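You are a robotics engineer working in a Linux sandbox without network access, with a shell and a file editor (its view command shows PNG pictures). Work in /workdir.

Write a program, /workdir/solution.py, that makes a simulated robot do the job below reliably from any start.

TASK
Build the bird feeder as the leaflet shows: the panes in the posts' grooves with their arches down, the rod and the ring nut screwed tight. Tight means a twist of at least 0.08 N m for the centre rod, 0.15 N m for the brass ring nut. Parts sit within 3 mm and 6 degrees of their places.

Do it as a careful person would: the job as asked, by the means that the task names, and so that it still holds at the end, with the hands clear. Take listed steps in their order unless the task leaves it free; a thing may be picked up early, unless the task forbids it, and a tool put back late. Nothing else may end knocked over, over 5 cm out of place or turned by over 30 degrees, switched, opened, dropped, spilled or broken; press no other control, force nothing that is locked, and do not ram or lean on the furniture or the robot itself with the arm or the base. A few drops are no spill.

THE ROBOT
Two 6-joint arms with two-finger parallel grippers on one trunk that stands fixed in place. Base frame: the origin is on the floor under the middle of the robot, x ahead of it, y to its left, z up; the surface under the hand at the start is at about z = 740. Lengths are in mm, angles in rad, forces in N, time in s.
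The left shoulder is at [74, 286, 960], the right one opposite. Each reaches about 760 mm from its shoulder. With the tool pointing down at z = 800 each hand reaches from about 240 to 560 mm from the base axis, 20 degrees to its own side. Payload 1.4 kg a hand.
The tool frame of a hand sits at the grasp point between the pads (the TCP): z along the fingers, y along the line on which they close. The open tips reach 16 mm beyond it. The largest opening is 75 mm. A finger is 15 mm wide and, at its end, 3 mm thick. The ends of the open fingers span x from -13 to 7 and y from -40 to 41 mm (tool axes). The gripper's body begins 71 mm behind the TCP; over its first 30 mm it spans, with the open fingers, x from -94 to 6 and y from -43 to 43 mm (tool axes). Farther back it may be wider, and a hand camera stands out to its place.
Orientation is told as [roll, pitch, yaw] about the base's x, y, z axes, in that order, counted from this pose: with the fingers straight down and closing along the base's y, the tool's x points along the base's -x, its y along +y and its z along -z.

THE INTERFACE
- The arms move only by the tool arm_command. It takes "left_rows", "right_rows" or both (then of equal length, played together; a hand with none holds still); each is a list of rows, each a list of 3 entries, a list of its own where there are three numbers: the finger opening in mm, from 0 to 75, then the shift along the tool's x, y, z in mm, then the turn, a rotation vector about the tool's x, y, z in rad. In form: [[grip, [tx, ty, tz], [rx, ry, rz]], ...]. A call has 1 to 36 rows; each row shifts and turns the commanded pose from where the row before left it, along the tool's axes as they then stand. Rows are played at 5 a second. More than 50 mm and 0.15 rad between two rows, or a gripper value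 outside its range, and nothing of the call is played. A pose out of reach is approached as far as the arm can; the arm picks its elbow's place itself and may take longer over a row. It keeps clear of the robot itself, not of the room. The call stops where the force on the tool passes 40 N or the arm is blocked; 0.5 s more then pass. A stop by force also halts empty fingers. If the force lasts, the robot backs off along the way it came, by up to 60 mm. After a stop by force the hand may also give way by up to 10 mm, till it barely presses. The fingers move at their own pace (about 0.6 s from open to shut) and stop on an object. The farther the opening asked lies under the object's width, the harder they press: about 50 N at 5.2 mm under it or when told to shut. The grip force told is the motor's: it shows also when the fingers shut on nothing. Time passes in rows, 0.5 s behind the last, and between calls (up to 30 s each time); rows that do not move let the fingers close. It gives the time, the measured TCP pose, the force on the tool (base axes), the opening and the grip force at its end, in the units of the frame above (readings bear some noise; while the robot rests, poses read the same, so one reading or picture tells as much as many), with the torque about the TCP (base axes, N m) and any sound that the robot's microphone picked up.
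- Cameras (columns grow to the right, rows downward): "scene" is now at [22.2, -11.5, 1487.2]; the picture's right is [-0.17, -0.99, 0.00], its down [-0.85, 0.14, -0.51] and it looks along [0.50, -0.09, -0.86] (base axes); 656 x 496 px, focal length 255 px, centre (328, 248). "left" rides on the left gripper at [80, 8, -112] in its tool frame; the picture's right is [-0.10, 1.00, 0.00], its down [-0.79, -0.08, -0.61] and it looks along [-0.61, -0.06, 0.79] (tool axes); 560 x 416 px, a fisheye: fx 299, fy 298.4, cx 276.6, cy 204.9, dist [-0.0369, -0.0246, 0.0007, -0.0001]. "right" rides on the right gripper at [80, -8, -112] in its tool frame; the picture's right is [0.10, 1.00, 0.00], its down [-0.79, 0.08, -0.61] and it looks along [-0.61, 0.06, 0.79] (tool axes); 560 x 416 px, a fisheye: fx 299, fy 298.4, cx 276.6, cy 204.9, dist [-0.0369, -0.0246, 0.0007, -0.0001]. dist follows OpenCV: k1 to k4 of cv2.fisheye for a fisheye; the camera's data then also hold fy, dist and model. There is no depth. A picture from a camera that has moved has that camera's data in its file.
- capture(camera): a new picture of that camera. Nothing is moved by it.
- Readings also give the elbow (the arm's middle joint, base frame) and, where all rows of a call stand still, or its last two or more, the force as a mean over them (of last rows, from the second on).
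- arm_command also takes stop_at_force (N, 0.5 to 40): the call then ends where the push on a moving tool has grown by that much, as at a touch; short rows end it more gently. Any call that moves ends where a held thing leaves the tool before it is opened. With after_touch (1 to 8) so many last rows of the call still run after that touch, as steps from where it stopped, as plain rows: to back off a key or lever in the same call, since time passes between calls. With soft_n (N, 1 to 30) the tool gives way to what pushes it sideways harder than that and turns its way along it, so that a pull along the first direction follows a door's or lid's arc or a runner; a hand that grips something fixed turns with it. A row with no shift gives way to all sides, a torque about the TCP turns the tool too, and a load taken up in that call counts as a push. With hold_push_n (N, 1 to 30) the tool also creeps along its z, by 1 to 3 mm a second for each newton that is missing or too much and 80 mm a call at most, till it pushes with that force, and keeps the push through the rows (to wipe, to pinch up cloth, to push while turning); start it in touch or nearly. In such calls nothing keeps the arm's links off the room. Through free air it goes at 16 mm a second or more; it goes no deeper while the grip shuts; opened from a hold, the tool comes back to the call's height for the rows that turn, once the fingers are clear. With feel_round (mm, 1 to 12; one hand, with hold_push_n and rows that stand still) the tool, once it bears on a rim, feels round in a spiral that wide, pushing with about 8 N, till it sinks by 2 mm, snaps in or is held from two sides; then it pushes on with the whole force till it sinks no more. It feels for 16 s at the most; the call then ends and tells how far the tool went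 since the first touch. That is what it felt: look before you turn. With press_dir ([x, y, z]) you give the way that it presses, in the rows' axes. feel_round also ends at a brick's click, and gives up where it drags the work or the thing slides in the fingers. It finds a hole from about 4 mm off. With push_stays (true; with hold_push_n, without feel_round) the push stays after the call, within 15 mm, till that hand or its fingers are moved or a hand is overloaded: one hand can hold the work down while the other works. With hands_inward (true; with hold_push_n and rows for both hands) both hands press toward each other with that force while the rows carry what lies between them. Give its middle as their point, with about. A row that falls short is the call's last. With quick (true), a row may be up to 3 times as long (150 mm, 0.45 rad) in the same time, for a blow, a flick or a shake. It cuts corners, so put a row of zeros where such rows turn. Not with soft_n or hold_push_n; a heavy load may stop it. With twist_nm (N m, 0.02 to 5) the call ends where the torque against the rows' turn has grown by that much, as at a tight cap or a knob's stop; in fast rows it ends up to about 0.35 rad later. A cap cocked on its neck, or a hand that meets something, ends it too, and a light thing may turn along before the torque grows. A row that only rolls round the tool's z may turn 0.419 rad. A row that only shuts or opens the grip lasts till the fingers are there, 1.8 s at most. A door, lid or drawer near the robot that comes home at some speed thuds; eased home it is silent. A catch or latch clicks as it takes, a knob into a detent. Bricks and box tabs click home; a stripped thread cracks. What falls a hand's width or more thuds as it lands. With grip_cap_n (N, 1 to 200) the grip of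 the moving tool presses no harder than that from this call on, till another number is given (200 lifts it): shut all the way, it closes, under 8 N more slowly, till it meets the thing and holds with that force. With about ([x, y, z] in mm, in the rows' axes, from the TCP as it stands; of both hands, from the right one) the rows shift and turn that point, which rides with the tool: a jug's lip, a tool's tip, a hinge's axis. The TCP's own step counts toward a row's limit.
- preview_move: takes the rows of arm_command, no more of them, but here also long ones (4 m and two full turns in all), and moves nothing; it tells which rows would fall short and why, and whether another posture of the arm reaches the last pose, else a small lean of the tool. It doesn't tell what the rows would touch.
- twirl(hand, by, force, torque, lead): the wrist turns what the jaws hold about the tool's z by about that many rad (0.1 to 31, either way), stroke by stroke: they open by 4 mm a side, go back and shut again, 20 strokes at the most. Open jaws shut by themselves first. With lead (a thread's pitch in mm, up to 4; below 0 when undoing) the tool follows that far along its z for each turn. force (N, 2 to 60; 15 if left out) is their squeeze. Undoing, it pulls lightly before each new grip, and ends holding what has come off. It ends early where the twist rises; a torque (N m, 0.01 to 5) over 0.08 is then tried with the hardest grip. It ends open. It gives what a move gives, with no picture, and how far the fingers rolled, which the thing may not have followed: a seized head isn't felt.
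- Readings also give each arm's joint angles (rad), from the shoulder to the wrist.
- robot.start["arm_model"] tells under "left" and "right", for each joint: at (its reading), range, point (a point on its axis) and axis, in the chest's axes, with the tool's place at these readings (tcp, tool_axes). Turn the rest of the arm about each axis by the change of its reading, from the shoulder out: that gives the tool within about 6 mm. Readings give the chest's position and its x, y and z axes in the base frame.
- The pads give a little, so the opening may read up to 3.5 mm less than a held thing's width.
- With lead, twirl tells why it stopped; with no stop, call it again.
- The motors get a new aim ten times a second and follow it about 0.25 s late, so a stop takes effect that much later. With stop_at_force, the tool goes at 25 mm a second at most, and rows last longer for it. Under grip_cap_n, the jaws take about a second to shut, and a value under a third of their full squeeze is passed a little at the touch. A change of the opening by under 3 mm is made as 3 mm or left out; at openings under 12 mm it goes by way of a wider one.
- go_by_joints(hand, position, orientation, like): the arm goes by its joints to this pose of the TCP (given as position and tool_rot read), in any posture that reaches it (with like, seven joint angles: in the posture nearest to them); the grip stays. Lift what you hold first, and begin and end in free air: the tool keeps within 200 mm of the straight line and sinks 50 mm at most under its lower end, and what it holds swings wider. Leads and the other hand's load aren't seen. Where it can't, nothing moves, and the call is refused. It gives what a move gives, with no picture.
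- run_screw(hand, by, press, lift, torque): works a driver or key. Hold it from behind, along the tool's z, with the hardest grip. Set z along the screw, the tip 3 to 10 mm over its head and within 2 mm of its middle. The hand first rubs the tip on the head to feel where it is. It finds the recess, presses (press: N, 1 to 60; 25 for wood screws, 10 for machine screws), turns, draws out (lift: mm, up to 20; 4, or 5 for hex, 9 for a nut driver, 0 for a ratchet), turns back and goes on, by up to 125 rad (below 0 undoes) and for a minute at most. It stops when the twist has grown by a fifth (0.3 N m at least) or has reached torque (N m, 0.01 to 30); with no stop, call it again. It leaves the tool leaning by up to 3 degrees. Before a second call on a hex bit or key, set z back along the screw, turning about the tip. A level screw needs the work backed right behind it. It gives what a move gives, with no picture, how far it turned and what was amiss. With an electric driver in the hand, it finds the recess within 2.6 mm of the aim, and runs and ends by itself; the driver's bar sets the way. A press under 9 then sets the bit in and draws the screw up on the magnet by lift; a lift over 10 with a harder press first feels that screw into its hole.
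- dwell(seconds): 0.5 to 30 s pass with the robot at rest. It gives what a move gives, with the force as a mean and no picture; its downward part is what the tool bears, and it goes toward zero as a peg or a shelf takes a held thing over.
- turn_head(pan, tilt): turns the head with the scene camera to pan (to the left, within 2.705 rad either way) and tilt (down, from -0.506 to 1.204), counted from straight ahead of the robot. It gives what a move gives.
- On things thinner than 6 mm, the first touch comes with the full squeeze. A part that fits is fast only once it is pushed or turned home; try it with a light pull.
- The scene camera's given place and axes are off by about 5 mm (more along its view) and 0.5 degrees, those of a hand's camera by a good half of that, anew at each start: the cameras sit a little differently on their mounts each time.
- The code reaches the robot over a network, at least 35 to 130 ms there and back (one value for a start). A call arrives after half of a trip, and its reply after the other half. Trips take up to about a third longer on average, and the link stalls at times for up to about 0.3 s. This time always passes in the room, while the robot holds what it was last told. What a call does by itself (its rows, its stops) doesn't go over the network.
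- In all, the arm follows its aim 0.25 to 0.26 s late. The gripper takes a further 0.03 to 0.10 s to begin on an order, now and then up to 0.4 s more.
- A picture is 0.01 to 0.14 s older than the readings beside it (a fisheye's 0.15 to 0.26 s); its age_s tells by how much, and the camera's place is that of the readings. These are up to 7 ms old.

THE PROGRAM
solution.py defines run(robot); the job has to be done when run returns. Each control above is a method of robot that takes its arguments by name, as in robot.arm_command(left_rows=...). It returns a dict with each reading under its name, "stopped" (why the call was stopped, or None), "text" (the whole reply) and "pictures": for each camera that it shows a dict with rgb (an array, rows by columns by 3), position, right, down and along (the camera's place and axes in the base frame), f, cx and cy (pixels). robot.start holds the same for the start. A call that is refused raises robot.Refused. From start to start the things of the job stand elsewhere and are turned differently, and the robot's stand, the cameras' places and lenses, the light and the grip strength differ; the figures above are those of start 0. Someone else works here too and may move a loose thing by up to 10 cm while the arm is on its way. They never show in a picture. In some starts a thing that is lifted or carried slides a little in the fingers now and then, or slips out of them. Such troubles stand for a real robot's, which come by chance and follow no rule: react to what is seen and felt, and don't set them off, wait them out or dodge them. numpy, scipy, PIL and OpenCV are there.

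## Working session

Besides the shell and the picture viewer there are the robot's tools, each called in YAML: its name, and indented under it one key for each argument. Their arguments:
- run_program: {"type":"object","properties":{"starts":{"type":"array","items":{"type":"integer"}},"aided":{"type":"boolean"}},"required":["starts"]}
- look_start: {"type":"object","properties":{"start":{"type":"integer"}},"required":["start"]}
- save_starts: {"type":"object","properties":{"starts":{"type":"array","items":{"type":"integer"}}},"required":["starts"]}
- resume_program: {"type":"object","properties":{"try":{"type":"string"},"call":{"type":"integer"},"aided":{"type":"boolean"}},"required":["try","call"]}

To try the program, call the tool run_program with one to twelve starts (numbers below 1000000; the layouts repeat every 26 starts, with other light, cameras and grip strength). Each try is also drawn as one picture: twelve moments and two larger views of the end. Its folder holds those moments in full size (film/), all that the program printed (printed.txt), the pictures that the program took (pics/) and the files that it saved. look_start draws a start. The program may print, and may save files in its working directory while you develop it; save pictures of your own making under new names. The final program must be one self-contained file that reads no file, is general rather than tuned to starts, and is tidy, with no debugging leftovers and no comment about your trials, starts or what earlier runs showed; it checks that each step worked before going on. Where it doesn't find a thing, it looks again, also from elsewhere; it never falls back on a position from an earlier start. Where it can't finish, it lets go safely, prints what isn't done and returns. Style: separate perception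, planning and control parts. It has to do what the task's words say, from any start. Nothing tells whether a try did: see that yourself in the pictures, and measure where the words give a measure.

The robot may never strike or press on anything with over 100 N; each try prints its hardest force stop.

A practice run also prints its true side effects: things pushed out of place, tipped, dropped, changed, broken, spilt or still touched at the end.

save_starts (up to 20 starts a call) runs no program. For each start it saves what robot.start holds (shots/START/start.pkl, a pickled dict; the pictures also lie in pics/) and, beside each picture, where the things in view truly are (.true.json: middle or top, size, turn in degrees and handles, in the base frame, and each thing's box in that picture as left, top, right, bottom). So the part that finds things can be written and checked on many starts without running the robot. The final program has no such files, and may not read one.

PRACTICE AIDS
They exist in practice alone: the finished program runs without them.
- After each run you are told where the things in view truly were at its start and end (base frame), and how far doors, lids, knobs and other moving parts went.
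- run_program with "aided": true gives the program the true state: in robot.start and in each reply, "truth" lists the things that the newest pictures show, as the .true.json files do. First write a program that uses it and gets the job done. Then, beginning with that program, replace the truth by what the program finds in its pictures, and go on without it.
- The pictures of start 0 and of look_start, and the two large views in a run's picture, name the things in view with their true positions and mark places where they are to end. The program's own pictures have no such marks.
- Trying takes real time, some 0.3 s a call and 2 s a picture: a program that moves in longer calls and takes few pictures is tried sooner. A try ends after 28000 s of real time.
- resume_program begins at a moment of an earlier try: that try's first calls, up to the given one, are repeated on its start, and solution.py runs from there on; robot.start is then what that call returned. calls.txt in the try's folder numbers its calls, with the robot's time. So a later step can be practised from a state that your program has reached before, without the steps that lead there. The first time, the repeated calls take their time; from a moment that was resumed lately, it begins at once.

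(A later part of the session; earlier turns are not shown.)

```bash
cd /workdir; cat src/j_grasp.py
```

```text
# ======================================================================================================================
# Planning: grasps
# ======================================================================================================================

BACK_OFF, TAKE_GAP, LEAVE_GAP, TURN_GAP, LIFT, TIPS_OVER = 35.0, 12.0, 8.0, 22.0, 12.0, 4.0
STROKE_STEP = 0.08


class Hold:
    """A way to hold a thing: the arm, the tool's pose in the thing's frame, and the width between the pads.

    The hand may come in with a slight lean, which the thing takes on as the fingers shut, and may at last press down
    by some mm. A rough hold is askew, and only serves to get a thing out of a tight place.
    """

    def __init__(self, arm, grasp, width, lean=0.0, press=0.0, rough=False):
        self.arm, self.grasp, self.width, self.lean, self.press, self.rough = arm, grasp, width, lean, press, rough

    def tool(self, thing, back=0.0):
        return thing.world() @ self.grasp @ turn(X * self.lean) @ shift(0, 0, -back)


def strain(room):
    """The cost of a posture that keeps so far from the limits."""
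    return np.where(room > 0.03, 0.06 / np.maximum(room, 0.03), np.inf)


def tightness(clearance):
    return np.where(clearance > 0, 1 / (1 + np.maximum(clearance, 0) / 2), np.inf)


def still_room(world, without=()):
    """The obstacles that stay when the arms are out of the way."""
    nodes = [thing for thing in world.things if thing not in without and not world.holder(thing)]
    return Room(nodes + world.zones + [world.plate])


def grasp_costs(arm, room, kind, t, grasps, gaps, rise, past_it=True):
    """The cost of each grasp for taking or leaving a thing at pose t, from where it is lifted by rise.

    The hand has to come in along its z with the given gap, clear of all else and, with past_it, of the thing.
    """
    tools, gaps = (t @ grasps).reshape(-1, 4, 4), np.broadcast_to(gaps, grasps.shape[:-2]).ravel()
    stages = [tools, tools @ shift(0, 0, -BACK_OFF), moved_by(tools, rise * Z)]
    stages += [moved_by(tools, height * Z) for height in np.arange(35, rise - 10, 35)]
    postures, margins = arm.inverse(stages, 1)
    costs = strain(margins.min(0))
    with_thing = Room(room.nodes + [Node(t, None, kind.shape)]) if past_it else room
    for i, stage in enumerate(postures):
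        rows = np.flatnonzero(np.isfinite(costs))
        if len(rows):
            cost = tightness((with_thing if i < 2 else room).clearance(arm, stage[rows], gaps[rows]))
            costs[rows] += cost if i == 0 else 0.3 * cost
    return costs.reshape(grasps.shape[:-2])


def all_grasps(kind):
    """A kind's grasps in each of its spins."""
    return kind.spins[:, None] @ kind.grasps


def take_costs(world, thing, without=()):
    """The cost of each of a thing's grasps for each arm, and the lean that they call for: none, if there is a choice."""
    kind, room, choices = thing.kind, still_room(world, (thing, *without)), []
    neighbours = Room([node for node in room.nodes if not node.hangs_on(thing.parent)])
    racked = thing.parent is not None and thing.parent.kind is PANE_RACK
    for lean in (0.0, 0.09, -0.09, 0.15, -0.15, 0.21, -0.21)[:7 if racked else 3 if kind is PANE else 1]:
        grasps = all_grasps(kind) @ turn(X * lean)
        costs = np.array([grasp_costs(arm, room, kind, thing.world(), grasps, kind.widths + TAKE_GAP, thing.depth + LIFT)
                          for arm in world.arms])
        for arm, table in zip(world.arms, costs):
            spin, i = np.nonzero(np.isfinite(table))
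            shut = hand_parts(arm, thing.world() @ grasps[spin, i], kind.widths[i])
            table[spin, i] += np.clip(2 - np.min([neighbours.gaps(*part) for part in shut], 0) / 4, 0, 3)
        choices.append((costs + kind.costs + 5 * abs(lean), lean))
        if min(costs.min() for costs, _ in choices) < 2 + 10 * abs(lean):
            break
    return min(choices, key=lambda choice: choice[0].min())


def seat_costs(world, arm, thing, seat, grasps, widths):
    """The cost of each of some grasps for putting a thing into a seat, in each of the spins that it may have there.

    An arm that is all but stretched is too unsteady for it.
    """
    kind = thing.kind
    t, grasps = world.base.world() @ seat @ shift(0, 0, kind.fall), kind.seat_spins[:, None] @ grasps
    rise = kind.entry - kind.fall + LIFT
    costs = grasp_costs(arm, still_room(world, [thing]), kind, t, grasps, widths + LEAVE_GAP, rise, False)
    bend = arm.bend(arm.inverse(moved_by(t, (rise + 5) * Z) @ grasps, 1)[0])
    costs += np.where(bend > 0.4, 8 * np.maximum(0.65 - bend, 0), np.inf)
    if kind.thread:
        onward = np.maximum.accumulate([np.roll(costs, i, 0) for i in range(9)])
        costs = onward[2] + 0.25 * np.isinf(onward).sum(0)
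    return costs


def cheapest(costs):
    return np.unravel_index(np.argmin(costs), np.shape(costs))


def plan_seating(world, arm, seats):
    """The cheapest of some seats for what an arm holds: (cost, seat, the thing's pose in it)."""
    thing = arm.held
    costs = [seat_costs(world, arm, thing, seat, inv(thing.t)[None], arm.gap)[:, 0] for seat in seats]
    i, spin = cheapest(costs)
    return costs[i][spin], seats[i], seats[i] @ thing.kind.seat_spins[spin]


def seating_options(world, arm, thing, seats):
    """The cost of each of a kind's grasps for putting a thing in the best of some seats."""
    kind = thing.kind
    return np.min([seat_costs(world, arm, thing, seat, kind.grasps, kind.widths) for seat in seats], (0, 1))


def plan_stroke(room, arm, thing, tool, gap):
    """The postures that turn a tool clockwise round an upright thing, as far as it goes."""
    angles = np.arange(0, 3.5, STROKE_STEP)
    postures, margins = arm.inverse([spun(tool, thing.world()[:3, 3], -angle) for angle in angles])
    clear = room.clearance(arm, postures, gap)
    bad = (margins < 0.031) | (clear < min(1, clear[0] - 1)) | np.r_[False, np.abs(np.diff(postures, axis=0)).max(1) > 0.5]
    return postures[:max(bad.argmax(), 1)] if bad.any() else postures


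def plan_screwing(world, thing):
    """The hold on a thing that stands on its thread from which the longest strokes can be made."""
    thread, room, choices = thing.kind.thread, still_room(world, [thing]), []
    for arm, spin in itertools.product(world.arms, spins(24)):
        tool = thing.world() @ spin @ thread.grasp
        postures = plan_stroke(room, arm, thing, tool, thread.width + TURN_GAP)
        cost = 3 * strain(arm.room(postures)).max() + 5 * (arm.inverse(tool @ shift(0, 0, -BACK_OFF))[1] < 0.01)
        if len(postures) > 6 and np.isfinite(cost):
            choices.append((cost - len(postures), Hold(arm, spin @ thread.grasp, thread.width)))
    if not choices:
        raise Trouble("no way to turn the " + thing.name)
    return min(choices, key=first)[1]


def arm_nodes(arm, q, gap):
    """An arm's parts as they would stand in some posture."""
    frames = arm.frames(q[None])
    parts = hand_parts(arm, frames[6], gap) + [(arm.joints[i].shape, frames[i]) for i in (1, 2, 3)]
    return [Node(poses[0], None, shape) for shape, poses in parts]


def hands_apart(hold, taker, grasps, widths):
    """How far a second hand keeps from one that holds a thing, while the one comes in and the other leaves."""
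    tools = np.array([hold.grasp, hold.grasp @ shift(0, 0, -BACK_OFF / 2)])
    parts = hand_parts(hold.arm, tools, [hold.width, hold.width + LEAVE_GAP])
    giver = Room([Node(t, None, shape) for shape, poses in parts for t in poses])
    return np.min([giver.gaps(shape, poses) for back in (0, BACK_OFF / 2)
                   for shape, poses in hand_parts(taker, grasps @ shift(0, 0, -back), widths + TAKE_GAP)], 0)


def plan_hand_over(world, thing, hold, wishes, rng):
    """Where and how the other hand takes a thing over; wishes are the costs of the kind's grasps for it.

    Gives (cost, the giver's posture, the taker's hold), or None.
    """
    kind, giver, taker = thing.kind, hold.arm, world.other(hold.arm)
    spin, index = np.nonzero(np.broadcast_to(np.isfinite(wishes), all_grasps(kind).shape[:2]))
    if not len(index):
        return None
    grasps, widths = all_grasps(kind)[spin, index], kind.widths[index]
    costs = (wishes + kind.costs + kind.shallow)[index] + 3 * tightness(hands_apart(hold, taker, grasps, widths) - 2) - 0.4
    costs += 1 + grasps[:, :3, 2] @ hold.grasp[:3, 2]
    best = np.argsort(costs)[:min(40, np.isfinite(costs).sum())]
    if not len(best):
        return None
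    grasps, widths, costs = grasps[best], widths[best], costs[best]

    count = 500
    tools = np.tile(pose(), (count, 1, 1))
    tools[:, :3, 3] = rng.uniform((280, -220, 850), (580, 220, 1080), (count, 3))
    angles = rng.uniform((-2.0, 0.0, -2.0), (0.3, 1.7, 2.0), (count, 3)) * (giver.side, -1, 1)
    tools[:, :3, :3] = Rotation.from_euler("ZYZ", angles).as_matrix() @ TOOL_DOWN
    giving, margins = giver.inverse([tools, tools @ shift(0, 0, -BACK_OFF)], 1)
    away = np.linalg.norm(tools[:, :2, 3] - world.base.world()[:2, 3], axis=1)
    own = strain(margins.min(0)) + np.clip((190 - away) / 100, 0, 1) + (tools[:, 2, 3] - 850) / 400
    room = still_room(world, [thing])
    rows = np.flatnonzero(np.isfinite(own))
    rows = rows[room.clearance(giver, giving[0, rows], hold.width, (kind.shape, inv(hold.grasp))) > 20]
    taken = (tools[rows] @ inv(hold.grasp))[:, None] @ grasps
    taking, margins = taker.inverse([taken, taken @ shift(0, 0, -BACK_OFF)], 1)
    total = own[rows, None] + costs + strain(margins.min(0))
    for i, j in zip(*np.unravel_index(np.argsort(total, None)[:min(60, np.isfinite(total).sum())], total.shape)):
        limbs = Room(arm_nodes(giver, giving[0, rows[i]], hold.width)[4:] + room.nodes)
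        if limbs.clearance(taker, taking[:, i, j], widths[j] + TAKE_GAP).min() > 20:
            return total[i, j], giving[0, rows[i]], Hold(taker, grasps[j], widths[j])
    return None


def relay_options(world, arm, thing, wishes):
    """The cost of each of a kind's grasps for the other hand, if an arm is then to take the thing back as it wishes."""
    kind, costs = thing.kind, [np.full(len(wishes), np.inf)]
    for spin, i in itertools.product(kind.spins[::len(kind.spins) // 4 + 1], np.argsort(wishes + kind.costs)[:18:3]):
        if np.isfinite(wishes[i]):
            hold = Hold(arm, spin @ kind.grasps[i], kind.widths[i])
            apart = hands_apart(hold, world.other(arm), kind.grasps, kind.widths)
            costs.append(wishes[i] + 1 + kind.grasps[:, :3, 2] @ hold.grasp[:3, 2] + tightness(apart - 4))
    return np.min(costs, 0)


def plan_take(world, thing, seats, rng):
    """How to take a thing: so that it can go straight to a seat, else by a hand-over, else anyhow. None if not at all."""
    kind = thing.kind
    takes, lean = take_costs(world, thing)
    takes += rng.uniform(0, 0.4 * min(thing.misses, 3), takes.shape)

    def hold(choice):
        return Hold(world.arms[choice[0]], all_grasps(kind)[choice[1:]], kind.widths[choice[2]], lean, kind.presses[choice[2]])

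    if not np.isfinite(takes).any():
        return None
    if seats:
        wishes = np.array([seating_options(world, arm, thing, seats) for arm in world.arms])
        direct = takes + wishes[:, None]
        if direct.min() < 4.5:
            return hold(cheapest(direct))
        choices = [(direct.min(), cheapest(direct))]
        onward = [relay_options(world, arm, thing, wish) for arm, wish in zip(world.arms, wishes)][::-1]
        varied = takes + rng.uniform(0, 0.5, takes.shape) + np.minimum(onward, 9)[:, None]
        for choice in zip(*np.unravel_index(np.argsort(varied, None)[:min(6, np.isfinite(takes).sum())], takes.shape)):
            over = plan_hand_over(world, thing, hold(choice), wishes[1 - choice[0]], rng)
            if over:
                choices.append((takes[choice] + over[0], choice))
        if np.isfinite(min(choices, key=first)[0]):
            return hold(min(choices, key=first)[1])
        takes += np.where(np.isfinite(wishes.min(1)), 0, 2)[:, None, None]
    return hold(cheapest(takes))


def plan_rough_take(world, thing, rng):
    """A rough hold on a thing that lies within easy reach but where none of its grasps has room; or None."""
    kind, t, room, count = thing.kind, thing.world(), still_room(world, [thing]), 30000
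    index, changes = rng.choice(np.flatnonzero(kind.presses == 0), count), rng.uniform(-1, 1, (count, 4))
    askew = turned_by(pose(), changes[:, :3] * (0.55, 0.15, 0.45), vec(1, 0, 13))
    grasps = rng.choice(kind.spins, count) @ kind.grasps[index] @ moved_by(askew, np.outer(1.5 * changes[:, 3] - 1, Z))
    rows = np.flatnonzero((t @ grasps)[:, 2, 2] < -0.4)[:5000]
    costs = kind.costs[index[rows]] + np.linalg.norm(changes[rows, :3] * (2, 0, 2), axis=1) - 0.5 * changes[rows, 3]
    costs = [costs + grasp_costs(arm, room, kind, t, grasps[rows], kind.widths[index[rows]] + TAKE_GAP, thing.depth + LIFT)
             + (np.inf if norm((thing.middle() - arm.foot)[:2]) > 600 else 0) for arm in world.arms]
    if not np.isfinite(costs).any():
        return None
    arm, row = cheapest(costs)
    return Hold(world.arms[arm], grasps[rows[row]], kind.widths[index[rows[row]]], rough=True)


def plan_righting(world, post):
    """How an empty hand sets a tipped post upright: its hold and the tool's pose at the end; or None."""
    t, room = post.world(), still_room(world, [post])
    upright = pose((world.base.world() @ post.seat)[:3, 3], rotation_onto(t[:3, 2], Z) @ t[:3, :3])
    arms = [arm for arm in world.arms if not arm.held]
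    costs = [POST.costs + sum(grasp_costs(arm, room, POST, each, POST.grasps, POST.widths + TAKE_GAP, 0)
                              for each in (t, upright)) for arm in arms]
    if not np.isfinite(costs).any():
        return None
    arm, i = cheapest(costs)
    return Hold(arms[arm], POST.grasps[i], POST.widths[i]), upright


def plan_pairing(world, things, seats):
    """The seat for the first of some like things, chosen so that all of them can be put in with the least trouble."""
    kind = things[0].kind
    takes = np.array([take_costs(world, thing, things[:i])[0].min(1) for i, thing in enumerate(things)])
    puts = np.array([[seating_options(world, arm, things[0], [seat]) for arm in world.arms] for seat in seats])
    direct = (takes[:, None] + puts).min((2, 3))
    handed = 4 + (takes.min(2)[:, None] + (puts + kind.costs).min(2)[:, ::-1]).min(2)
    costs = np.minimum(np.minimum(direct, handed), 15)
    order = min(itertools.permutations(range(len(seats)), len(things)), key=lambda way: costs[range(len(way)), way].sum())
    return seats[order[0]]


def plan_spot(world, arm, keep_off, rng):
    """A free place on the table, in easy reach, where an arm can put down what it holds; keep_off is a Room.

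    Where the hand can't get so low, the thing is set down on its edge, to tip over from there.
    """
    thing, room = arm.held, still_room(world, [arm.held])
    brink, grasp = 25 + thing.shape.radius, inv(thing.t)
    spots = rng.uniform((215, world.sides[0] + brink, -PI), (620, world.sides[1] - brink, PI), (3000, 3))
    spots = np.array([flat(x, y, TABLE, yaw) for x, y, yaw in spots])
    rests = [rest @ spin for rest, _ in thing.kind.rests for spin in thing.kind.spins]
    rest = min(rests, key=lambda t: (t @ grasp)[2, 2].round(1))
    for tip in np.arange(0, 1.6, 0.25):
        poses = spots @ thing.kind.resting(turn(tip * unit(cross((rest @ grasp)[:3, 2], -Z))) @ rest)
        costs = strain(arm.inverse(poses @ grasp, 1)[1])
        poses, costs = poses[np.isfinite(costs)], costs[np.isfinite(costs)]
        costs += np.linalg.norm(poses[:, :2, 3] - thing.middle()[:2], axis=1) / 300
        costs += np.maximum(np.linalg.norm(poses[:, :2, 3] - arm.foot[:2], axis=1) - 380, 0) / 100
        free = np.minimum(room.gaps(thing.shape, poses), keep_off.gaps(thing.shape, poses))
        costs += np.where(free > 13, (Room.FAR - free) / 5, np.inf)
        for i in np.argsort(costs)[:min(100, np.isfinite(costs).sum())]:
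            if grasp_costs(arm, room, thing.kind, moved_by(poses[i], 3 * Z), grasp[None], arm.gap + 16, 40, False)[0] < 3:
                return poses[i]
    raise Trouble("no free place for the " + thing.name)


def height_of(thing):
    return carry(thing.world(), thing.shape.corners)[:, 2].max() - TABLE


def nearer_arm(world, point):
    return min(world.arms, key=lambda arm: norm(point - arm.foot))


def plan_pull(world, arm, thing):
    """The way over the table to where an arm gets at a thing more easily: not too far out, and clear of others."""
    room, t = still_room(world, [thing]), thing.world()
    pulls = (spins(24)[:, None, :3, 0] * vec(25, 45, 70, 100, 130)[:, None]).reshape(-1, 3)
    gaps = np.array([room.gaps(thing.shape, moved_by(t, share * pulls)) for share in np.linspace(0, 1, 9)])
    ends = thing.middle() + pulls
    costs = np.abs(np.linalg.norm((ends - arm.foot)[:, :2], axis=1) - 380) + 0.3 * np.linalg.norm(pulls, axis=1) - 4 * gaps[-1]
    costs += 30 * np.maximum(np.minimum(gaps[0], 9) - 1 - gaps.min(0), 0)
    costs += np.maximum((280, world.sides[0] + 40) - ends[:, :2], 0).sum(1)
    return pulls[costs.argmin()]


def leaning_tools(arm, point, leans, count, rng):
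    """Tool poses that lean from an arm towards a point, by an angle in some range, and are rolled anyhow."""
    angles = rng.uniform((-0.6, -leans[1], -PI), (0.6, -leans[0], PI), (count, 3))
    angles[:, 0] += math.atan2(*(point - arm.foot)[1::-1])
    tools = np.tile(pose(), (count, 1, 1))
    tools[:, :3, :3] = Rotation.from_euler("ZYZ", angles).as_matrix() @ TOOL_DOWN
    return tools


def rear_of(thing, back):
    """The place on the table just behind the middle of a thing."""
    outline = carry(thing.world(), thing.shape.beads[:, :3])
    middle = outline.mean(0)
    behind = ((outline - middle) @ back + thing.shape.beads[:, 3])[np.abs(cross(outline - middle, back)[:, 2]) < 15]
    return vec(*middle[:2], TABLE) + behind.max(initial=0) * back


def plan_sweep(arm, rooms, tools, costs, way, gap, load=None):
    """The best of some tool poses to come down to and to go along a way from: (cost, pose, the clear part of the way).

    The first of two Rooms counts for coming down, the other for going along.
    """
    shares = np.linspace(min(35 / norm(way), 1), 1, 4)
    postures, margins = arm.inverse([moved_by(tools, by) for by in (30 * Z, 0 * Z, *np.outer(shares, way))], 1)
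    costs = costs + strain(margins[:3].min(0))
    rows = np.argsort(costs)[:min(len(tools) // 3, np.isfinite(costs).sum())]
    if not len(rows):
        return np.inf, None, way
    clear = np.array([rooms[i > 1].clearance(arm, stage[rows], gap, load) for i, stage in enumerate(postures)])
    stages = np.maximum.accumulate(3 * tightness(clear) + strain(margins[:, rows]))[2:]
    costs = costs[rows] + stages + 2 * (1 - shares[:, None])
    length, row = cheapest(costs)
    return costs[length, row], tools[rows[row]], shares[length] * way


def plan_draw(world, arm, thing, rng):
    """How the tips of a shut hand draw a thing along, from just over where they touch; gives what plan_sweep does.

    They go down behind it, or on top of one that is thin or has a hollow there.
    """
    pull, count, rooms = plan_pull(world, arm, thing), 2000, [still_room(world, [thing])] * 2
    if thing.kind in (PANE, WASHER, NUT, CONE, CUP):
        beads = carry(thing.world(), thing.shape.beads[:, :3])
        costs = np.linalg.norm((beads - beads.mean(0))[:, :2], axis=1) / 5 + (beads[:, 2].max() - beads[:, 2]) / 2
        chosen = rng.choice(np.argsort(costs)[:40], count)
        points, costs, way = beads[chosen], costs[chosen], pull + 10 * unit(pull)
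    else:
        leads, rooms[0] = rng.uniform(5, 20, count), still_room(world)
        points, costs, way = rear_of(thing, -unit(pull)) - np.outer(leads, unit(pull)), leads / 10, pull + 20 * unit(pull)
    tools = leaning_tools(arm, thing.middle(), (0.0, 1.15), count, rng)
    tips = np.array(FINGERTIP) @ tools[:, :3, :3].transpose(0, 2, 1)
    tools[:, :3, 3] = points + TIPS_OVER * Z - tips[np.arange(count), tips[..., 2].argmin(1)]
    return plan_sweep(arm, rooms, tools, costs + tools[:, 2, 2], way, 0.0)


def plan_rake(world, hold, stick, thing, rng):
    """How a part in a hand goes down behind a thing and draws it nearer; gives what plan_sweep does."""
    arm, beads, count, load = hold.arm, stick.shape.beads, 600, (stick.shape, inv(hold.grasp))
    pull = plan_pull(world, arm, thing)
    back = -unit(pull)
    rear = rear_of(thing, back)
    tools = leaning_tools(arm, rear, (0.4, 1.7), count, rng)
    points = carry(load[1], beads[:, :3]) @ tools[:, :3, :3].transpose(0, 2, 1)
    low = (points[..., 2] - beads[:, 3]).argmin(1)
    tips = points[np.arange(count), low]
    tools[:, :3, 3] = rear + 2.5 * Z + 12 * back + beads[low, 3:] * (back + Z) - tips
    costs = np.maximum((points @ back).max(1) - tips @ back - 8, 0) / 10 + (TABLE + 100 - tools[:, 2, 3]) / 40
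    rooms = still_room(world, [stick]), still_room(world, [stick, thing])
    return plan_sweep(arm, rooms, tools, costs, pull - 12 * back, hold.width, load)


def plan_stick(world, thing, rng):
    """Another loose part, and the hold on it, with which a thing can be raked; or None."""
    choices = [(np.inf, None, None)]
    for stick in world.of_kind(PERCH, NUT):
        if stick is not thing and stick.seat is None and not thing.parent and min(choices, key=first)[0] > 3:
            kind, takes = stick.kind, take_costs(world, stick)[0]
            takes += rng.uniform(0, 0.3, takes.shape) - np.abs(kind.grasps[:, 0, 3]) / 60
            for arm, costs in zip(world.arms, takes):
                for i in zip(*np.unravel_index(np.argsort(costs, None)[:min(5, np.isfinite(costs).sum())], costs.shape)):
                    hold = Hold(arm, all_grasps(kind)[i], kind.widths[i[1]])
                    choices.append((costs[i] + plan_rake(world, hold, stick, thing, rng)[0], stick, hold))
    cost, stick, hold = min(choices, key=first)
    return (stick, hold) if np.isfinite(cost) else None
```

```bash
cd /workdir; cat src/n_skills.py src/f_world.py
```

```text
# ======================================================================================================================
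# Control: looking, taking and putting down
# ======================================================================================================================

def posture_for(arm, tool):
    q, margin = arm.inverse(tool)
    if margin < 0:
        raise Trouble("out of the %s arm's reach" % arm.name)
    return q


def backed_off(arm, tool):
    """A pose drawn back along the tool's z, as far as the arm's reach allows."""
    tools = np.array([tool @ shift(0, 0, -back) for back in np.linspace(0, BACK_OFF, 8)])
    within = np.r_[True, arm.inverse(tools[1:])[1] > 0.01, False]
    return tools[within.argmin() - 1]


def dipped(tool, gap):
    """A pose in which fingertips that come near the table all but touch it, and so get under a low thing's middle."""
    height = min(carry(tool @ shift(0, side * gap / 2, 0), FINGERTIP)[:, 2].min() for side in SIDES) - TABLE
    return moved_by(tool, -np.clip(height - 1, 0, 2.5) * Z) if height < 5.5 else tool


class Hands:
    """The skills that move things about."""

    PRESS, GENTLE_SQUEEZE = 4.0, 12.0

    def __init__(self, robot):
        self.world = World(robot.start)
        self.driver = Driver(robot, self.world)
        self.rng = np.random.default_rng(0)

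    def park(self, arm, heading=1.0):
        goal = folded(arm, heading * arm.side)
        if arm.q[0] > goal[0] + 0.05 or np.abs(arm.q - goal)[1:].max() > 0.05:
            self.driver.go(arm, goal)

    def make_room(self, arm):
        """Parks the other arm; if this one bars its way, it goes first."""
        try:
            self.park(self.world.other(arm))
        except Trouble:
            self.park(arm)
            self.park(self.world.other(arm))

    def ready(self, arm, opening):
        """Sets the opening that an empty hand is to go on with, away from anything that its fingers might catch."""
        if room_for(self.world, arm).clearance(arm, np.tile(arm.q, (6, 1)), np.linspace(arm.gap, opening, 6)).min() < 8:
            self.park(arm)
        self.driver.grips[arm] = min(opening, 75.0)

    def glance(self, arm):
        """A picture of a hand's camera, and the holders and the base that it shows; they correct the arm's errors."""
        view = self.driver.look(arm.name)
        return view, self.world.take_bearings(view, arm)

    def look_at(self, arm, point, distance, ignoring=(), wish=None, also=()):
        self.driver.go(arm, plan_look(self.world, arm, point, distance, self.rng, wish, ignoring, also))
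        return self.glance(arm)

    def look_round(self, arm, thing, distances, steep=False, above=0.0):
        """Looks at a thing, or at what stands on it, from one side after another; yields each view and its marks."""
        sights, ignoring = [], [other for other in self.world.things if other.hangs_on(thing)] + [thing.parent]

        def wish(postures, sight):
            return travel(postures, arm.q) / 1500 + 0.5 * sight[:, 2] + 4 * steep * np.maximum(sight[:, 2] + 0.65, 0) + sum(
                2 * np.exp(-2 * ((sight - before) ** 2).sum(1)) for before in sights)

        self.make_room(arm)
        for distance in distances:
            aim = thing.middle() + above * Z
            view, marks = self.look_at(arm, aim, distance, ignoring, wish)
            sights.append(unit(aim - view.eye()))
            yield view, marks

    def overviews(self):
        """Yields views of the table from one place after another, each with the middle, reach and grain to search."""
        world = self.world
        for heading, pans in ((1.6, (0.0,)), (0.5, (0.5, -0.5)), (2.3, (0.0,))):
            for arm in world.arms:
                self.park(arm, heading)
            for pan in pans:
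                self.driver.turn_head(pan, 1.05)
                yield self.driver.look("scene"), vec(500, 0, TABLE), 1000, 2.5
        for x, y in itertools.product((300, 620), np.linspace(world.sides[0] + 130, world.sides[1] - 130, 5)):
            point = vec(x, y, TABLE)
            with contextlib.suppress(Trouble):
                self.make_room(nearer_arm(world, point))
                yield self.look_at(nearer_arm(world, point), point, 330, world.things)[0], point, 260, 2.0

    def search(self, kinds):
        """Looks over the table till nothing of some kinds is missing; tells whether that came about."""
        for overview in self.overviews():
            survey(self.world, *overview)
            if not set(kinds) & set(missing(self.world)):
                return True
        return False

    def track_down(self, thing):
        """Looks for a thing that may lie anyhow from more and more sides, till its pose is plain; tells if it was found."""
        world, shots, lead = self.world, [], None
        for distances in ((290, 250), (210, 170, 140), (120, 120, 120)):
            with contextlib.suppress(Trouble):
                distances = np.add(distances, 0.7 * thing.shape.radius)
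                for view, _ in self.look_round(nearer_arm(world, thing.middle()), thing, distances, True):
                    shots.append(Shot(world, view, thing))
            lead = recover(world, shots, thing, self.rng) if shots else None
            if len(shots) > 3 and lead is not None and lead > 20:
                break
        return lead is not None

    def find(self, thing, arm=None):
        """Makes sure where a thing is; one that isn't there any more is forgotten."""
        world, size = self.world, thing.shape.radius
        arm = arm or nearer_arm(world, thing.middle())
        for view, marks in self.look_round(arm, thing, () if thing.astray else (160 + size, 220 + size, 260 + size)):
            if thing in marks or (thing.parent and world.measure(view, thing)) or rediscover(world, view, thing):
                return
        if thing.kind is not BASE:
            if self.track_down(thing):
                return
            world.forget(thing)
        raise Trouble("the %s isn't where it was" % thing.name)

    def inspect(self, things):
        """Looks at the feeder from all round, and gives those of some things that didn't show in their places."""
        shares = {thing: [] for thing in things}
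        for arm in self.world.arms:
            with contextlib.suppress(Trouble):
                for view, _ in self.look_round(arm, self.world.base, (270, 270, 270), above=70):
                    self.world.check_posts(view)
                    for thing in things:
                        seen = self.world.try_fit(view, thing)
                        shares[thing] += [seen.share * (seen.surprise < 40)] * (seen.count > 25)
        return [thing for thing in things if max(shares[thing], default=1) < 0.5]

    def close_on(self, hold, thing):
        """Brings a hand to a thing, with a last look from close by, and shuts it."""
        world, driver, arm = self.world, self.driver, hold.arm
        self.ready(arm, hold.width + TAKE_GAP)
        driver.go(arm, posture_for(arm, hold.tool(thing, BACK_OFF)))
        view, marks = self.glance(arm)
        least = max(0.45 - 0.12 * thing.misses, 0.2)
        if thing not in marks and not world.measure(view, thing, least) and not world.holder(thing):
            self.distrust(thing)
            raise Trouble("the %s wasn't seen in front of the fingers" % thing.name)
        try:
            driver.glide_freely(arm, hold.tool(thing, 0.6 * BACK_OFF))
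            tool = hold.tool(thing)
            driver.glide(arm, moved_by(tool, -hold.press * Z) if hold.press else dipped(tool, driver.grips[arm]), 8)
            driver.grip(arm, 0, thing.kind.squeeze)
            if not -5 < arm.gap - hold.width < (10 if hold.rough else 3) or arm.gap < 0.8:
                raise Trouble("the fingers shut to %.0f mm on the %s" % (arm.gap, thing.name))
        except Trouble:
            self.distrust(thing)
            self.let_go(arm, max(hold.width, arm.gap))
            raise

    def distrust(self, thing):
        """Takes in that a thing was missed; a part that is missed again and again may lie anyhow."""
        self.world.estimate.doubt(thing, (5, 5, 5, 0.03, 0.03, 0.03))
        thing.misses += 1
        often = thing.misses % 3 == 0 if self.world.holder(thing) else thing.misses > 1
        thing.astray |= often and thing.kind in SEATS

    def let_go(self, arm, width, gap=LEAVE_GAP):
        self.driver.grip(arm, width + gap)
        self.driver.glide(arm, backed_off(arm, arm.tool.world()))

    def check_held(self, arm):
        """Measures how the thing sits in a hand."""
        view, _ = self.glance(arm)
        return self.world.measure_held(view, arm.held)

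    def pull_out(self, hold, foot, high):
        """Pulls what a hand holds up from where its foot stands, swaying it if need be; else it is left there.

        One that can't turn square to the pads there would jam, unless it is squeezed gently and held plumb.
        """
        driver, arm = self.driver, hold.arm
        thing, low, askew = arm.held, arm.tool.world(), bool(hold.lean or arm.gap > hold.width - 0.3)
        outward = low[:3, 1] * (1, 1, 0) * np.sign(low[:2, 1] @ (foot - arm.foot)[:2])
        plumb, risen = askew * np.clip((foot - low[:3, 3]) @ outward + 1, -6, 6), 0.0
        if askew:
            driver.grip(arm, 0, self.GENTLE_SQUEEZE)
        for sway, pull in ((plumb, 0), (plumb + 2.5, 2), (plumb - 2.5, 4)):
            with contextlib.suppress(Trouble):
                if sway:
                    driver.glide(arm, moved_by(low, sway * outward + risen * Z), 4)
                driver.glide(arm, moved_by(high, sway * outward), 8, pull * Z)
            if not arm.held:
                raise Trouble("the %s slipped out of the fingers" % thing.name)
            risen = (arm.tool.world() - low)[2, 3]
            if risen > thing.depth + 1:
                return driver.grip(arm, 0, thing.kind.squeeze) if askew else None
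        with contextlib.suppress(Trouble):
            driver.glide(arm, low, 8)
        thing.misses += 1
        self.release(arm, thing.world(), True)
        raise Trouble("the %s is stuck" % thing.name)

    def take(self, hold, thing):
        arm = hold.arm
        self.make_room(arm)
        self.close_on(hold, thing)
        foot, high = thing.world()[:3, 3], moved_by(arm.tool.world(), (thing.depth + LIFT) * Z)
        self.world.grasped(hold, thing)
        if thing.depth > 15:
            self.pull_out(hold, foot, high)
        self.driver.glide_freely(arm, high, 8)
        self.check_held(arm)

    def set_upright(self, post, hold, upright):
        """Swings a tipped post back onto its shoulder."""
        world, arm = self.world, hold.arm
        self.make_room(arm)
        self.close_on(hold, post)
        try:
            self.driver.glide(arm, moved_by(upright, -Z) @ relative(arm.tool, post), 5)
        finally:
            world.stand(post, world.base, post.seat, TENON)
            self.let_go(arm, arm.gap + 1)

    def hand_over(self, giver, posture, hold):
        thing, width = giver.held, giver.gap + 1
        self.make_room(giver)
        self.driver.go(giver, posture)
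        self.close_on(hold, thing)
        giver.held = None
        self.world.grasped(hold, thing)
        self.let_go(giver, width)
        self.check_held(hold.arm)

    def put_down(self, arm, t):
        thing = arm.held
        self.make_room(arm)
        self.driver.go(arm, posture_for(arm, moved_by(t, 25 * Z) @ inv(thing.t)))
        self.driver.glide(arm, moved_by(t, -1.5 * Z) @ inv(thing.t), 6)
        self.release(arm, t, thing.kind.apart(t, thing.kind.settled(t))[1] > 0.1)

    def release(self, arm, t, astray):
        """Leaves what a hand holds at a pose; astray tells that it may not stay so."""
        thing, arm.held = arm.held, None
        self.world.lay(thing, t, 2.5, 0.05)
        thing.astray |= astray
        self.let_go(arm, arm.gap + 1, 14)

    def draw(self, arm, thing, start, way):
        """Draws a thing over the table: with the part that an arm holds, or with its fingertips, which press down."""
        world, driver, before = self.world, self.driver, thing.middle()
        push, sink = (0 * Z, 0 * Z) if arm.held else (-self.PRESS * Z, -TIPS_OVER * Z)
        self.make_room(arm)
        if not arm.held:
            self.ready(arm, 0)
            driver.grip(arm, 0, 20.0)
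        driver.go(arm, posture_for(arm, moved_by(start, 30 * Z)))
        world.measure(self.glance(arm)[0], thing)
        start = moved_by(start, (thing.middle() - before) * (1, 1, 0) + sink)
        driver.glide_freely(arm, moved_by(start, 10 * Z), 8)
        try:
            driver.glide(arm, start, 6)
            driver.glide(arm, start, 6, push / 2)
            driver.glide(arm, moved_by(start, way), 8, push)
        finally:
            world.lay(thing, moved_by(thing.world(), 0.8 * way), 25.0, 0.5)
            thing.astray = True
        driver.glide(arm, moved_by(arm.tool.world(), 45 * Z - 5 * unit(way)), 8)

    def drag(self, hold, way):
        """Slides the base through some poses; the soft arm is led on by as much as it lags."""
        world, driver, arm, base = self.world, self.driver, hold.arm, self.world.base
        self.make_room(arm)
        self.close_on(hold, base)
        grasp = relative(arm.tool, base)
        postures = arm.inverse(way @ grasp)[0]
        try:
            driver.follow(arm, postures, 8)
            for _ in range(5):
                lag = offset(arm.tool.world() @ inv(grasp), way[-1])
                aim = driver.aims[arm] + 0.8 * (postures[-1] - arm.q)
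                if (norm(lag[:2]) < 3 and abs(lag[5]) < 0.02) or arm.room(aim) < 0 or np.abs(aim - arm.q).max() > 0.3:
                    break
                driver.play(arm, np.linspace(driver.aims[arm], aim, 5)[1:])
        finally:
            t = arm.tool.world() @ inv(grasp)
            world.lay(base, flat(*t[:2, 3], TABLE, yaw_of(t)), 4.0, 0.05)
        driver.play(arm, np.linspace(driver.aims[arm], arm.q, 4)[1:])
        self.let_go(arm, hold.width)


class Thing(Node):
    """A part or a holder. It has to be lifted by depth to come free; seat is its place once it is built in.

    One that is astray may lie in any pose; one that is started has been turned onto its thread. misses counts how
    often the fingers have failed on it.
    """

    def __init__(self, kind, t, parent=None, depth=0.0):
        super().__init__(t, parent, kind.shape, kind.name)
        self.kind, self.depth, self.seat, self.astray, self.started, self.misses = kind, depth, None, False, False, 0

    def middle(self):
        return carry(self.world(), self.shape.middle)


class World:
    """The robot and the things as far as they are known, and how pictures improve on that."""

    SLACK = vec(0.15, 0.15, 0.15, 0.001, 0.001, 0.001)
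    PLAY = vec(0.6, 0.6, 0.6, 0.0025, 0.0025, 0.0025)
    SLIP = vec(7, 0.3, 7, 0.02, 0.2, 0.02)
    NUDGE = vec(4, 4, 0.5, 0, 0, 0.03)
    ASTRAY = vec(10, 10, 10, 0.04, 0.04, 0.04)
    TIPPINGS = np.array([pose()] + [turned_by(pose(), 0.23 * quarter[:3, 1], 7.85 * quarter[:3, 0]) for quarter in QUARTERS])

    def __init__(self, start):
        self.estimate, self.things, self.zones, self.sides = Estimate(), [], [], None
        self.refuted, self.knocks = [], []
        self.left, self.right = self.arms = [Arm(name, start) for name in ("left", "right")]
        self.plate = Node(pose(), None, plate_shape(), "plate")
        self.head = Node(camera_pose(start["pictures"]["scene"]))
        self.head_camera = Node(pose(), self.head)
        self.estimate.doubt(self.head_camera, (5, 5, 8, 0.009, 0.009, 0.009))
        for arm in self.arms:
            self.doubt_links(arm)
            self.estimate.doubt(arm.tool, self.PLAY)
            self.estimate.doubt(arm.camera, (2.2, 2.2, 2.2, 0.004, 0.004, 0.004))
            view = self.view(arm.name, start["pictures"][arm.name])
            for finger in arm.fingers:
                self.measure(view, finger)

    def doubt_links(self, arm, share=1.0):
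        for i, (link, axis) in enumerate(zip(arm.links, arm.axes)):
            turns = (0.003 if i else 0.013) + 0.03 * np.abs(axis)
            self.estimate.doubt(link, share * np.r_[(0.5, 0.5, 0.5) if i else (6, 4, 2), turns])

    def read(self, reply):
        for arm in self.arms:
            before = arm.q
            arm.read(reply)
            moved = np.abs(arm.q - before).max()
            if moved > 0.003:
                self.estimate.fade(arm.tool, arm.nominal[6], 0.85 * math.exp(-moved / 0.4), self.PLAY)
            if arm.held and arm.gap < 0.45 * arm.pinch:
                self.lose(arm.held)

    def view(self, name, picture):
        if name == "scene":
            self.head.t = camera_pose(picture)
            return View(picture, self.head_camera)
        return View(picture, (self.left if name == "left" else self.right).camera)

    def other(self, arm):
        return self.left if arm is self.right else self.right

    def holder(self, thing):
        return next((arm for arm in self.arms if arm.held is thing), None)

    def of_kind(self, *kinds):
        return [thing for thing in self.things if thing.kind in kinds]

    @property
    def base(self):
        return self.of_kind(BASE)[0]

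    def lay(self, thing, t, spread, twist):
        """Takes a thing to lie at pose t, give or take a level shift and a turn round the upright."""
        thing.t, thing.parent, thing.depth = t, None, 0.0
        level = pose(thing.shape.middle, t[:3, :3].T)
        self.estimate.doubt(thing, (spread, spread, 0.1, 0.001, 0.001, twist), True, level)
        if t[2, 2] < 0.9:
            self.estimate.doubt(thing, (0.3, 0.3, 0.3, 0.03, 0.01, 0.03), axes=pose(thing.shape.middle))

    def lose(self, thing):
        """Takes a thing to have fallen straight down till it met something."""
        for arm in self.arms:
            arm.held = None if arm.held is thing else arm.held
        falls = moved_by(thing.world(), np.outer(np.arange(0, thing.middle()[2] - TABLE + 8, 4), -Z))
        gaps = still_room(self, [thing]).gaps_over_table(thing.shape, falls)
        self.lay(thing, falls[np.argmax(gaps < -2)], 40.0, 1.0)
        thing.astray = True
        self.knocks.append(thing.middle())

    def forget(self, thing):
        self.things.remove(thing)
        self.refuted.append((thing.kind, thing.middle()))

    def stand(self, thing, holder, t, depth, lean=0.02):
        """Takes a thing to stand in a holder, with some play; a post stands upright on its shoulder."""
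        thing.t, thing.parent, thing.depth = t, holder, depth
        lean, twist = (0.002, 0.06) if thing.kind is POST and holder.kind is BASE else (lean, 0.03)
        self.estimate.doubt(thing, (0.7, 0.7, 0.4, lean, lean, twist), True)

    def grasped(self, hold, thing):
        """Takes in that a hand has shut on a thing: the pads have centred it and turned it square to them."""
        self.estimate.rehang(thing, hold.arm.tool)
        slip = offset(hold.grasp, inv(thing.t)) * (1, 0, 1, 0, 1, 0)
        thing.t = inv(hold.grasp @ step(slip))
        self.estimate.doubt(thing, (1.2, 0.6, 1.2, 0.02, 0.04, 0.03), True, inv(thing.t))
        hold.arm.held, hold.arm.pinch, thing.started = thing, min(hold.arm.gap, hold.width), False

    def free_seats(self, kind):
        return [seat for seat in SEATS[kind] if not any(thing.seat is seat for thing in self.things)]

    def unseat(self, thing):
        """Takes in that a thing is out of its seat; what it held or has to pass has to be built in anew, too."""
        seat, thing.seat = thing.seat, None
        for other in self.of_kind(*{POST: (PANE, FRAME), PANE: (FRAME,)}.get(thing.kind, ())):
            if other.seat is not None and norm((other.seat - seat)[:2, 3]) < 70:
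                other.seat = None

    def misfit(self, thing, seat):
        """How far the middle of a thing is from where it belongs in a seat, and how far it leans."""
        t = inv(seat) @ relative(thing, self.base)
        return carry(t, thing.shape.middle) - thing.shape.middle, angle_between(t[:3, 2], Z)

    def sits(self, thing, seat):
        way, lean = self.misfit(thing, seat)
        return norm(way) < 2.7 and lean < 0.09 and thing.kind.apart(self.base.world() @ seat, thing.world())[1] < 0.3

    def stays(self, thing):
        """Whether a thing that was built in sits in its seat or, if it is a post, at least stands in its hole."""
        t = inv(thing.seat) @ relative(thing, self.base)
        return self.sits(thing, thing.seat) or (thing.kind is POST and norm(t[:3, 3]) < 5 and 0.9 < t[2, 2] < 0.99)

    def tipped(self):
        """The posts that lean in their holes."""
        return [post for post in self.of_kind(POST) if post.seat is not None and self.misfit(post, post.seat)[1] > 0.12]

    def unsure(self, node, reference=None):
        """How far a node may be from where it is thought to be."""
        return math.sqrt(np.linalg.eigvalsh(self.estimate.spread(node, reference)[:3, :3])[-1])

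    def solids(self):
        return self.things + [self.plate] + self.left.body + self.right.body

    def blinds(self):
        """All that may hide a thing from a camera."""
        return [node for node in self.solids() if node.name != "camera"]

    def try_fit(self, view, thing, extra=0.0, start=None):
        """Fits a thing in a view, within what is known of it and an extra covariance: gives a Sighting.

        With start, a pose at which it already lies on its edges, there is no wide search.
        """
        others = self.blinds()
        before = self.estimate.spread(thing, view.node) + np.diag(self.SLACK ** 2) + extra
        belief = Belief(thing, before)
        reach, twist = pixel_doubt(view, thing, before)
        if start is not None:
            thing.t, reach = start, 0
        elif reach > 4:
            turns = np.linspace(-twist, twist, 2 * int(twist / 0.03) + 1) if twist > 0.03 else (0.0,)
            slide_into_place(view, thing, belief, others, min(round(reach), 36), turns)
        trace = fit(view, thing, belief, others, (7, 5, 3, 2) if reach > 8 else (4, 3, 2))
        shares, t, change = (trace.share(), trace.fair_share()), thing.t, offset(belief.mean, thing.t)
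        thing.t = belief.mean
        return Sighting(len(trace.points), *shares, change @ belief.weight @ change, reach, t,
                        (thing, view.node, before, change, belief.covariance))

    def rival(self, view, thing, poses):
        """Which of some other poses of a thing suits a view best: by how much better than its own, and as fitted."""
        t, sightings = thing.t, []
        for each in [t, *poses]:
            thing.t = each
            sightings.append(self.try_fit(view, thing, np.diag(self.SLACK ** 2) * 20, each))
        thing.t = t
        best = max(sightings[1:], key=worth)
        return (worth(best) - worth(sightings[0])) * (best.share > 0.5), best.t

    def measure(self, view, thing, least=0.5, wider=None, axes=None, start=None):
        """Improves the estimate by a thing's edges in a view; tells whether the thing was seen.

        With wider, a spread along and round its axes or those of a pose in its frame, it may have moved unnoticed.
        """
        seen = self.try_fit(view, thing, start=start)
        if wider is not None and seen.count > 20 and (seen.fair < 0.65 or seen.surprise > 20):
            root = (np.eye(6) if axes is None else adjoint(axes)) * wider
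            moved = self.try_fit(view, thing, root @ root.T)
            better = moved.fair > seen.fair + (-0.03 if seen.surprise > 20 else 0.2)
            if better and moved.count >= 25 and moved.share > max(least, 0.5) and moved.surprise < 30:
                self.estimate.doubt(thing, wider, axes=axes)
                seen = moved
        if seen.share < least or seen.surprise > 40:
            return False
        self.estimate.learn(*seen.result)
        return True

    def measure_held(self, view, thing):
        """Measures a thing that may have turned in the fingers, or slid down between them."""
        if self.try_fit(view, thing).fair < 0.72:
            down = unit(thing.parent.world()[2, :3] * (-1, 0, -1))
            gain, t = self.rival(view, thing, moved_by(thing.t, np.outer(range(3, 22, 3), down)))
            if gain > (16 if thing.kind is ROD else 12):
                thing.t = t
                self.estimate.doubt(thing, 0.3 * self.SLIP, axes=inv(t))
        return self.measure(view, thing, 0.4, self.SLIP, inv(thing.t))

    def check_posts(self, view):
        """Takes in if a view shows that a post has tipped over its shoulder's edge, as far as its hole lets it."""
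        for post in self.of_kind(POST):
            if post.seat is not None and post.parent is self.base and self.try_fit(view, post).share < 0.55:
                gain, t = self.rival(view, post, post.seat @ self.TIPPINGS)
                if gain > 45:
                    self.stand(post, self.base, t, TENON)
                    self.estimate.doubt(post, (0, 0, 0, 0.02, 0.02, 0))

    def take_bearings(self, view, arm):
        """Corrects an arm's errors by the firm things that its camera shows; gives those."""
        marks = self.of_kind(BASE)
        if marks and not self.measure(view, marks[0], wider=self.NUDGE):
            seen = self.try_fit(view, marks[0], np.diag(self.ASTRAY ** 2))
            if seen.count > 150 and seen.share > 0.75:
                self.doubt_links(arm, 0.5)
                self.estimate.doubt(marks[0], self.NUDGE)
            if seen.count <= 150 or seen.share <= 0.75 or not self.measure(view, marks[0]):
                marks = []
        marks += [thing for thing in self.of_kind(FRAME, ROOF) if thing.seat is not None and self.measure(view, thing, 0.6)]
        for holder in sorted(self.of_kind(PERCH_BLOCK, *STOCK), key=lambda thing: -len(thing.shape.edges)):
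            seen = self.try_fit(view, holder)
            plain = seen.share > 0.6 if seen.reach < 8 else seen.share > 0.8 and (seen.count > 90 or marks)
            if plain and seen.surprise < 25:
                self.estimate.learn(*seen.result)
                marks.append(holder)
        return marks


Sighting = collections.namedtuple("Sighting", "count share fair surprise reach t result")


def worth(sighting):
    """How much a fit speaks for a pose, counted in edge points."""
    return 50 * sighting.fair + sighting.share * (sighting.count + 6) - sighting.count / 2


def pixel_doubt(view, thing, covariance):
    """How far, in pixels, a thing may show from where it is expected, and how far turned."""
    t, middle = thing.world(), thing.shape.middle
    sight = carry(inv(t), view.eye()) - middle
    moves = adjoint(pose(-middle))
    covariance = moves @ covariance @ moves.T
    across = np.eye(3) - np.outer(unit(sight), unit(sight))
    slide = math.sqrt(np.linalg.eigvalsh(across @ covariance[:3, :3] @ across)[-1])
    twist = math.sqrt(unit(sight) @ covariance[3:, 3:] @ unit(sight))
    return 3 * slide * view.focal[0] / norm(sight), min(3 * twist, 0.3)
```

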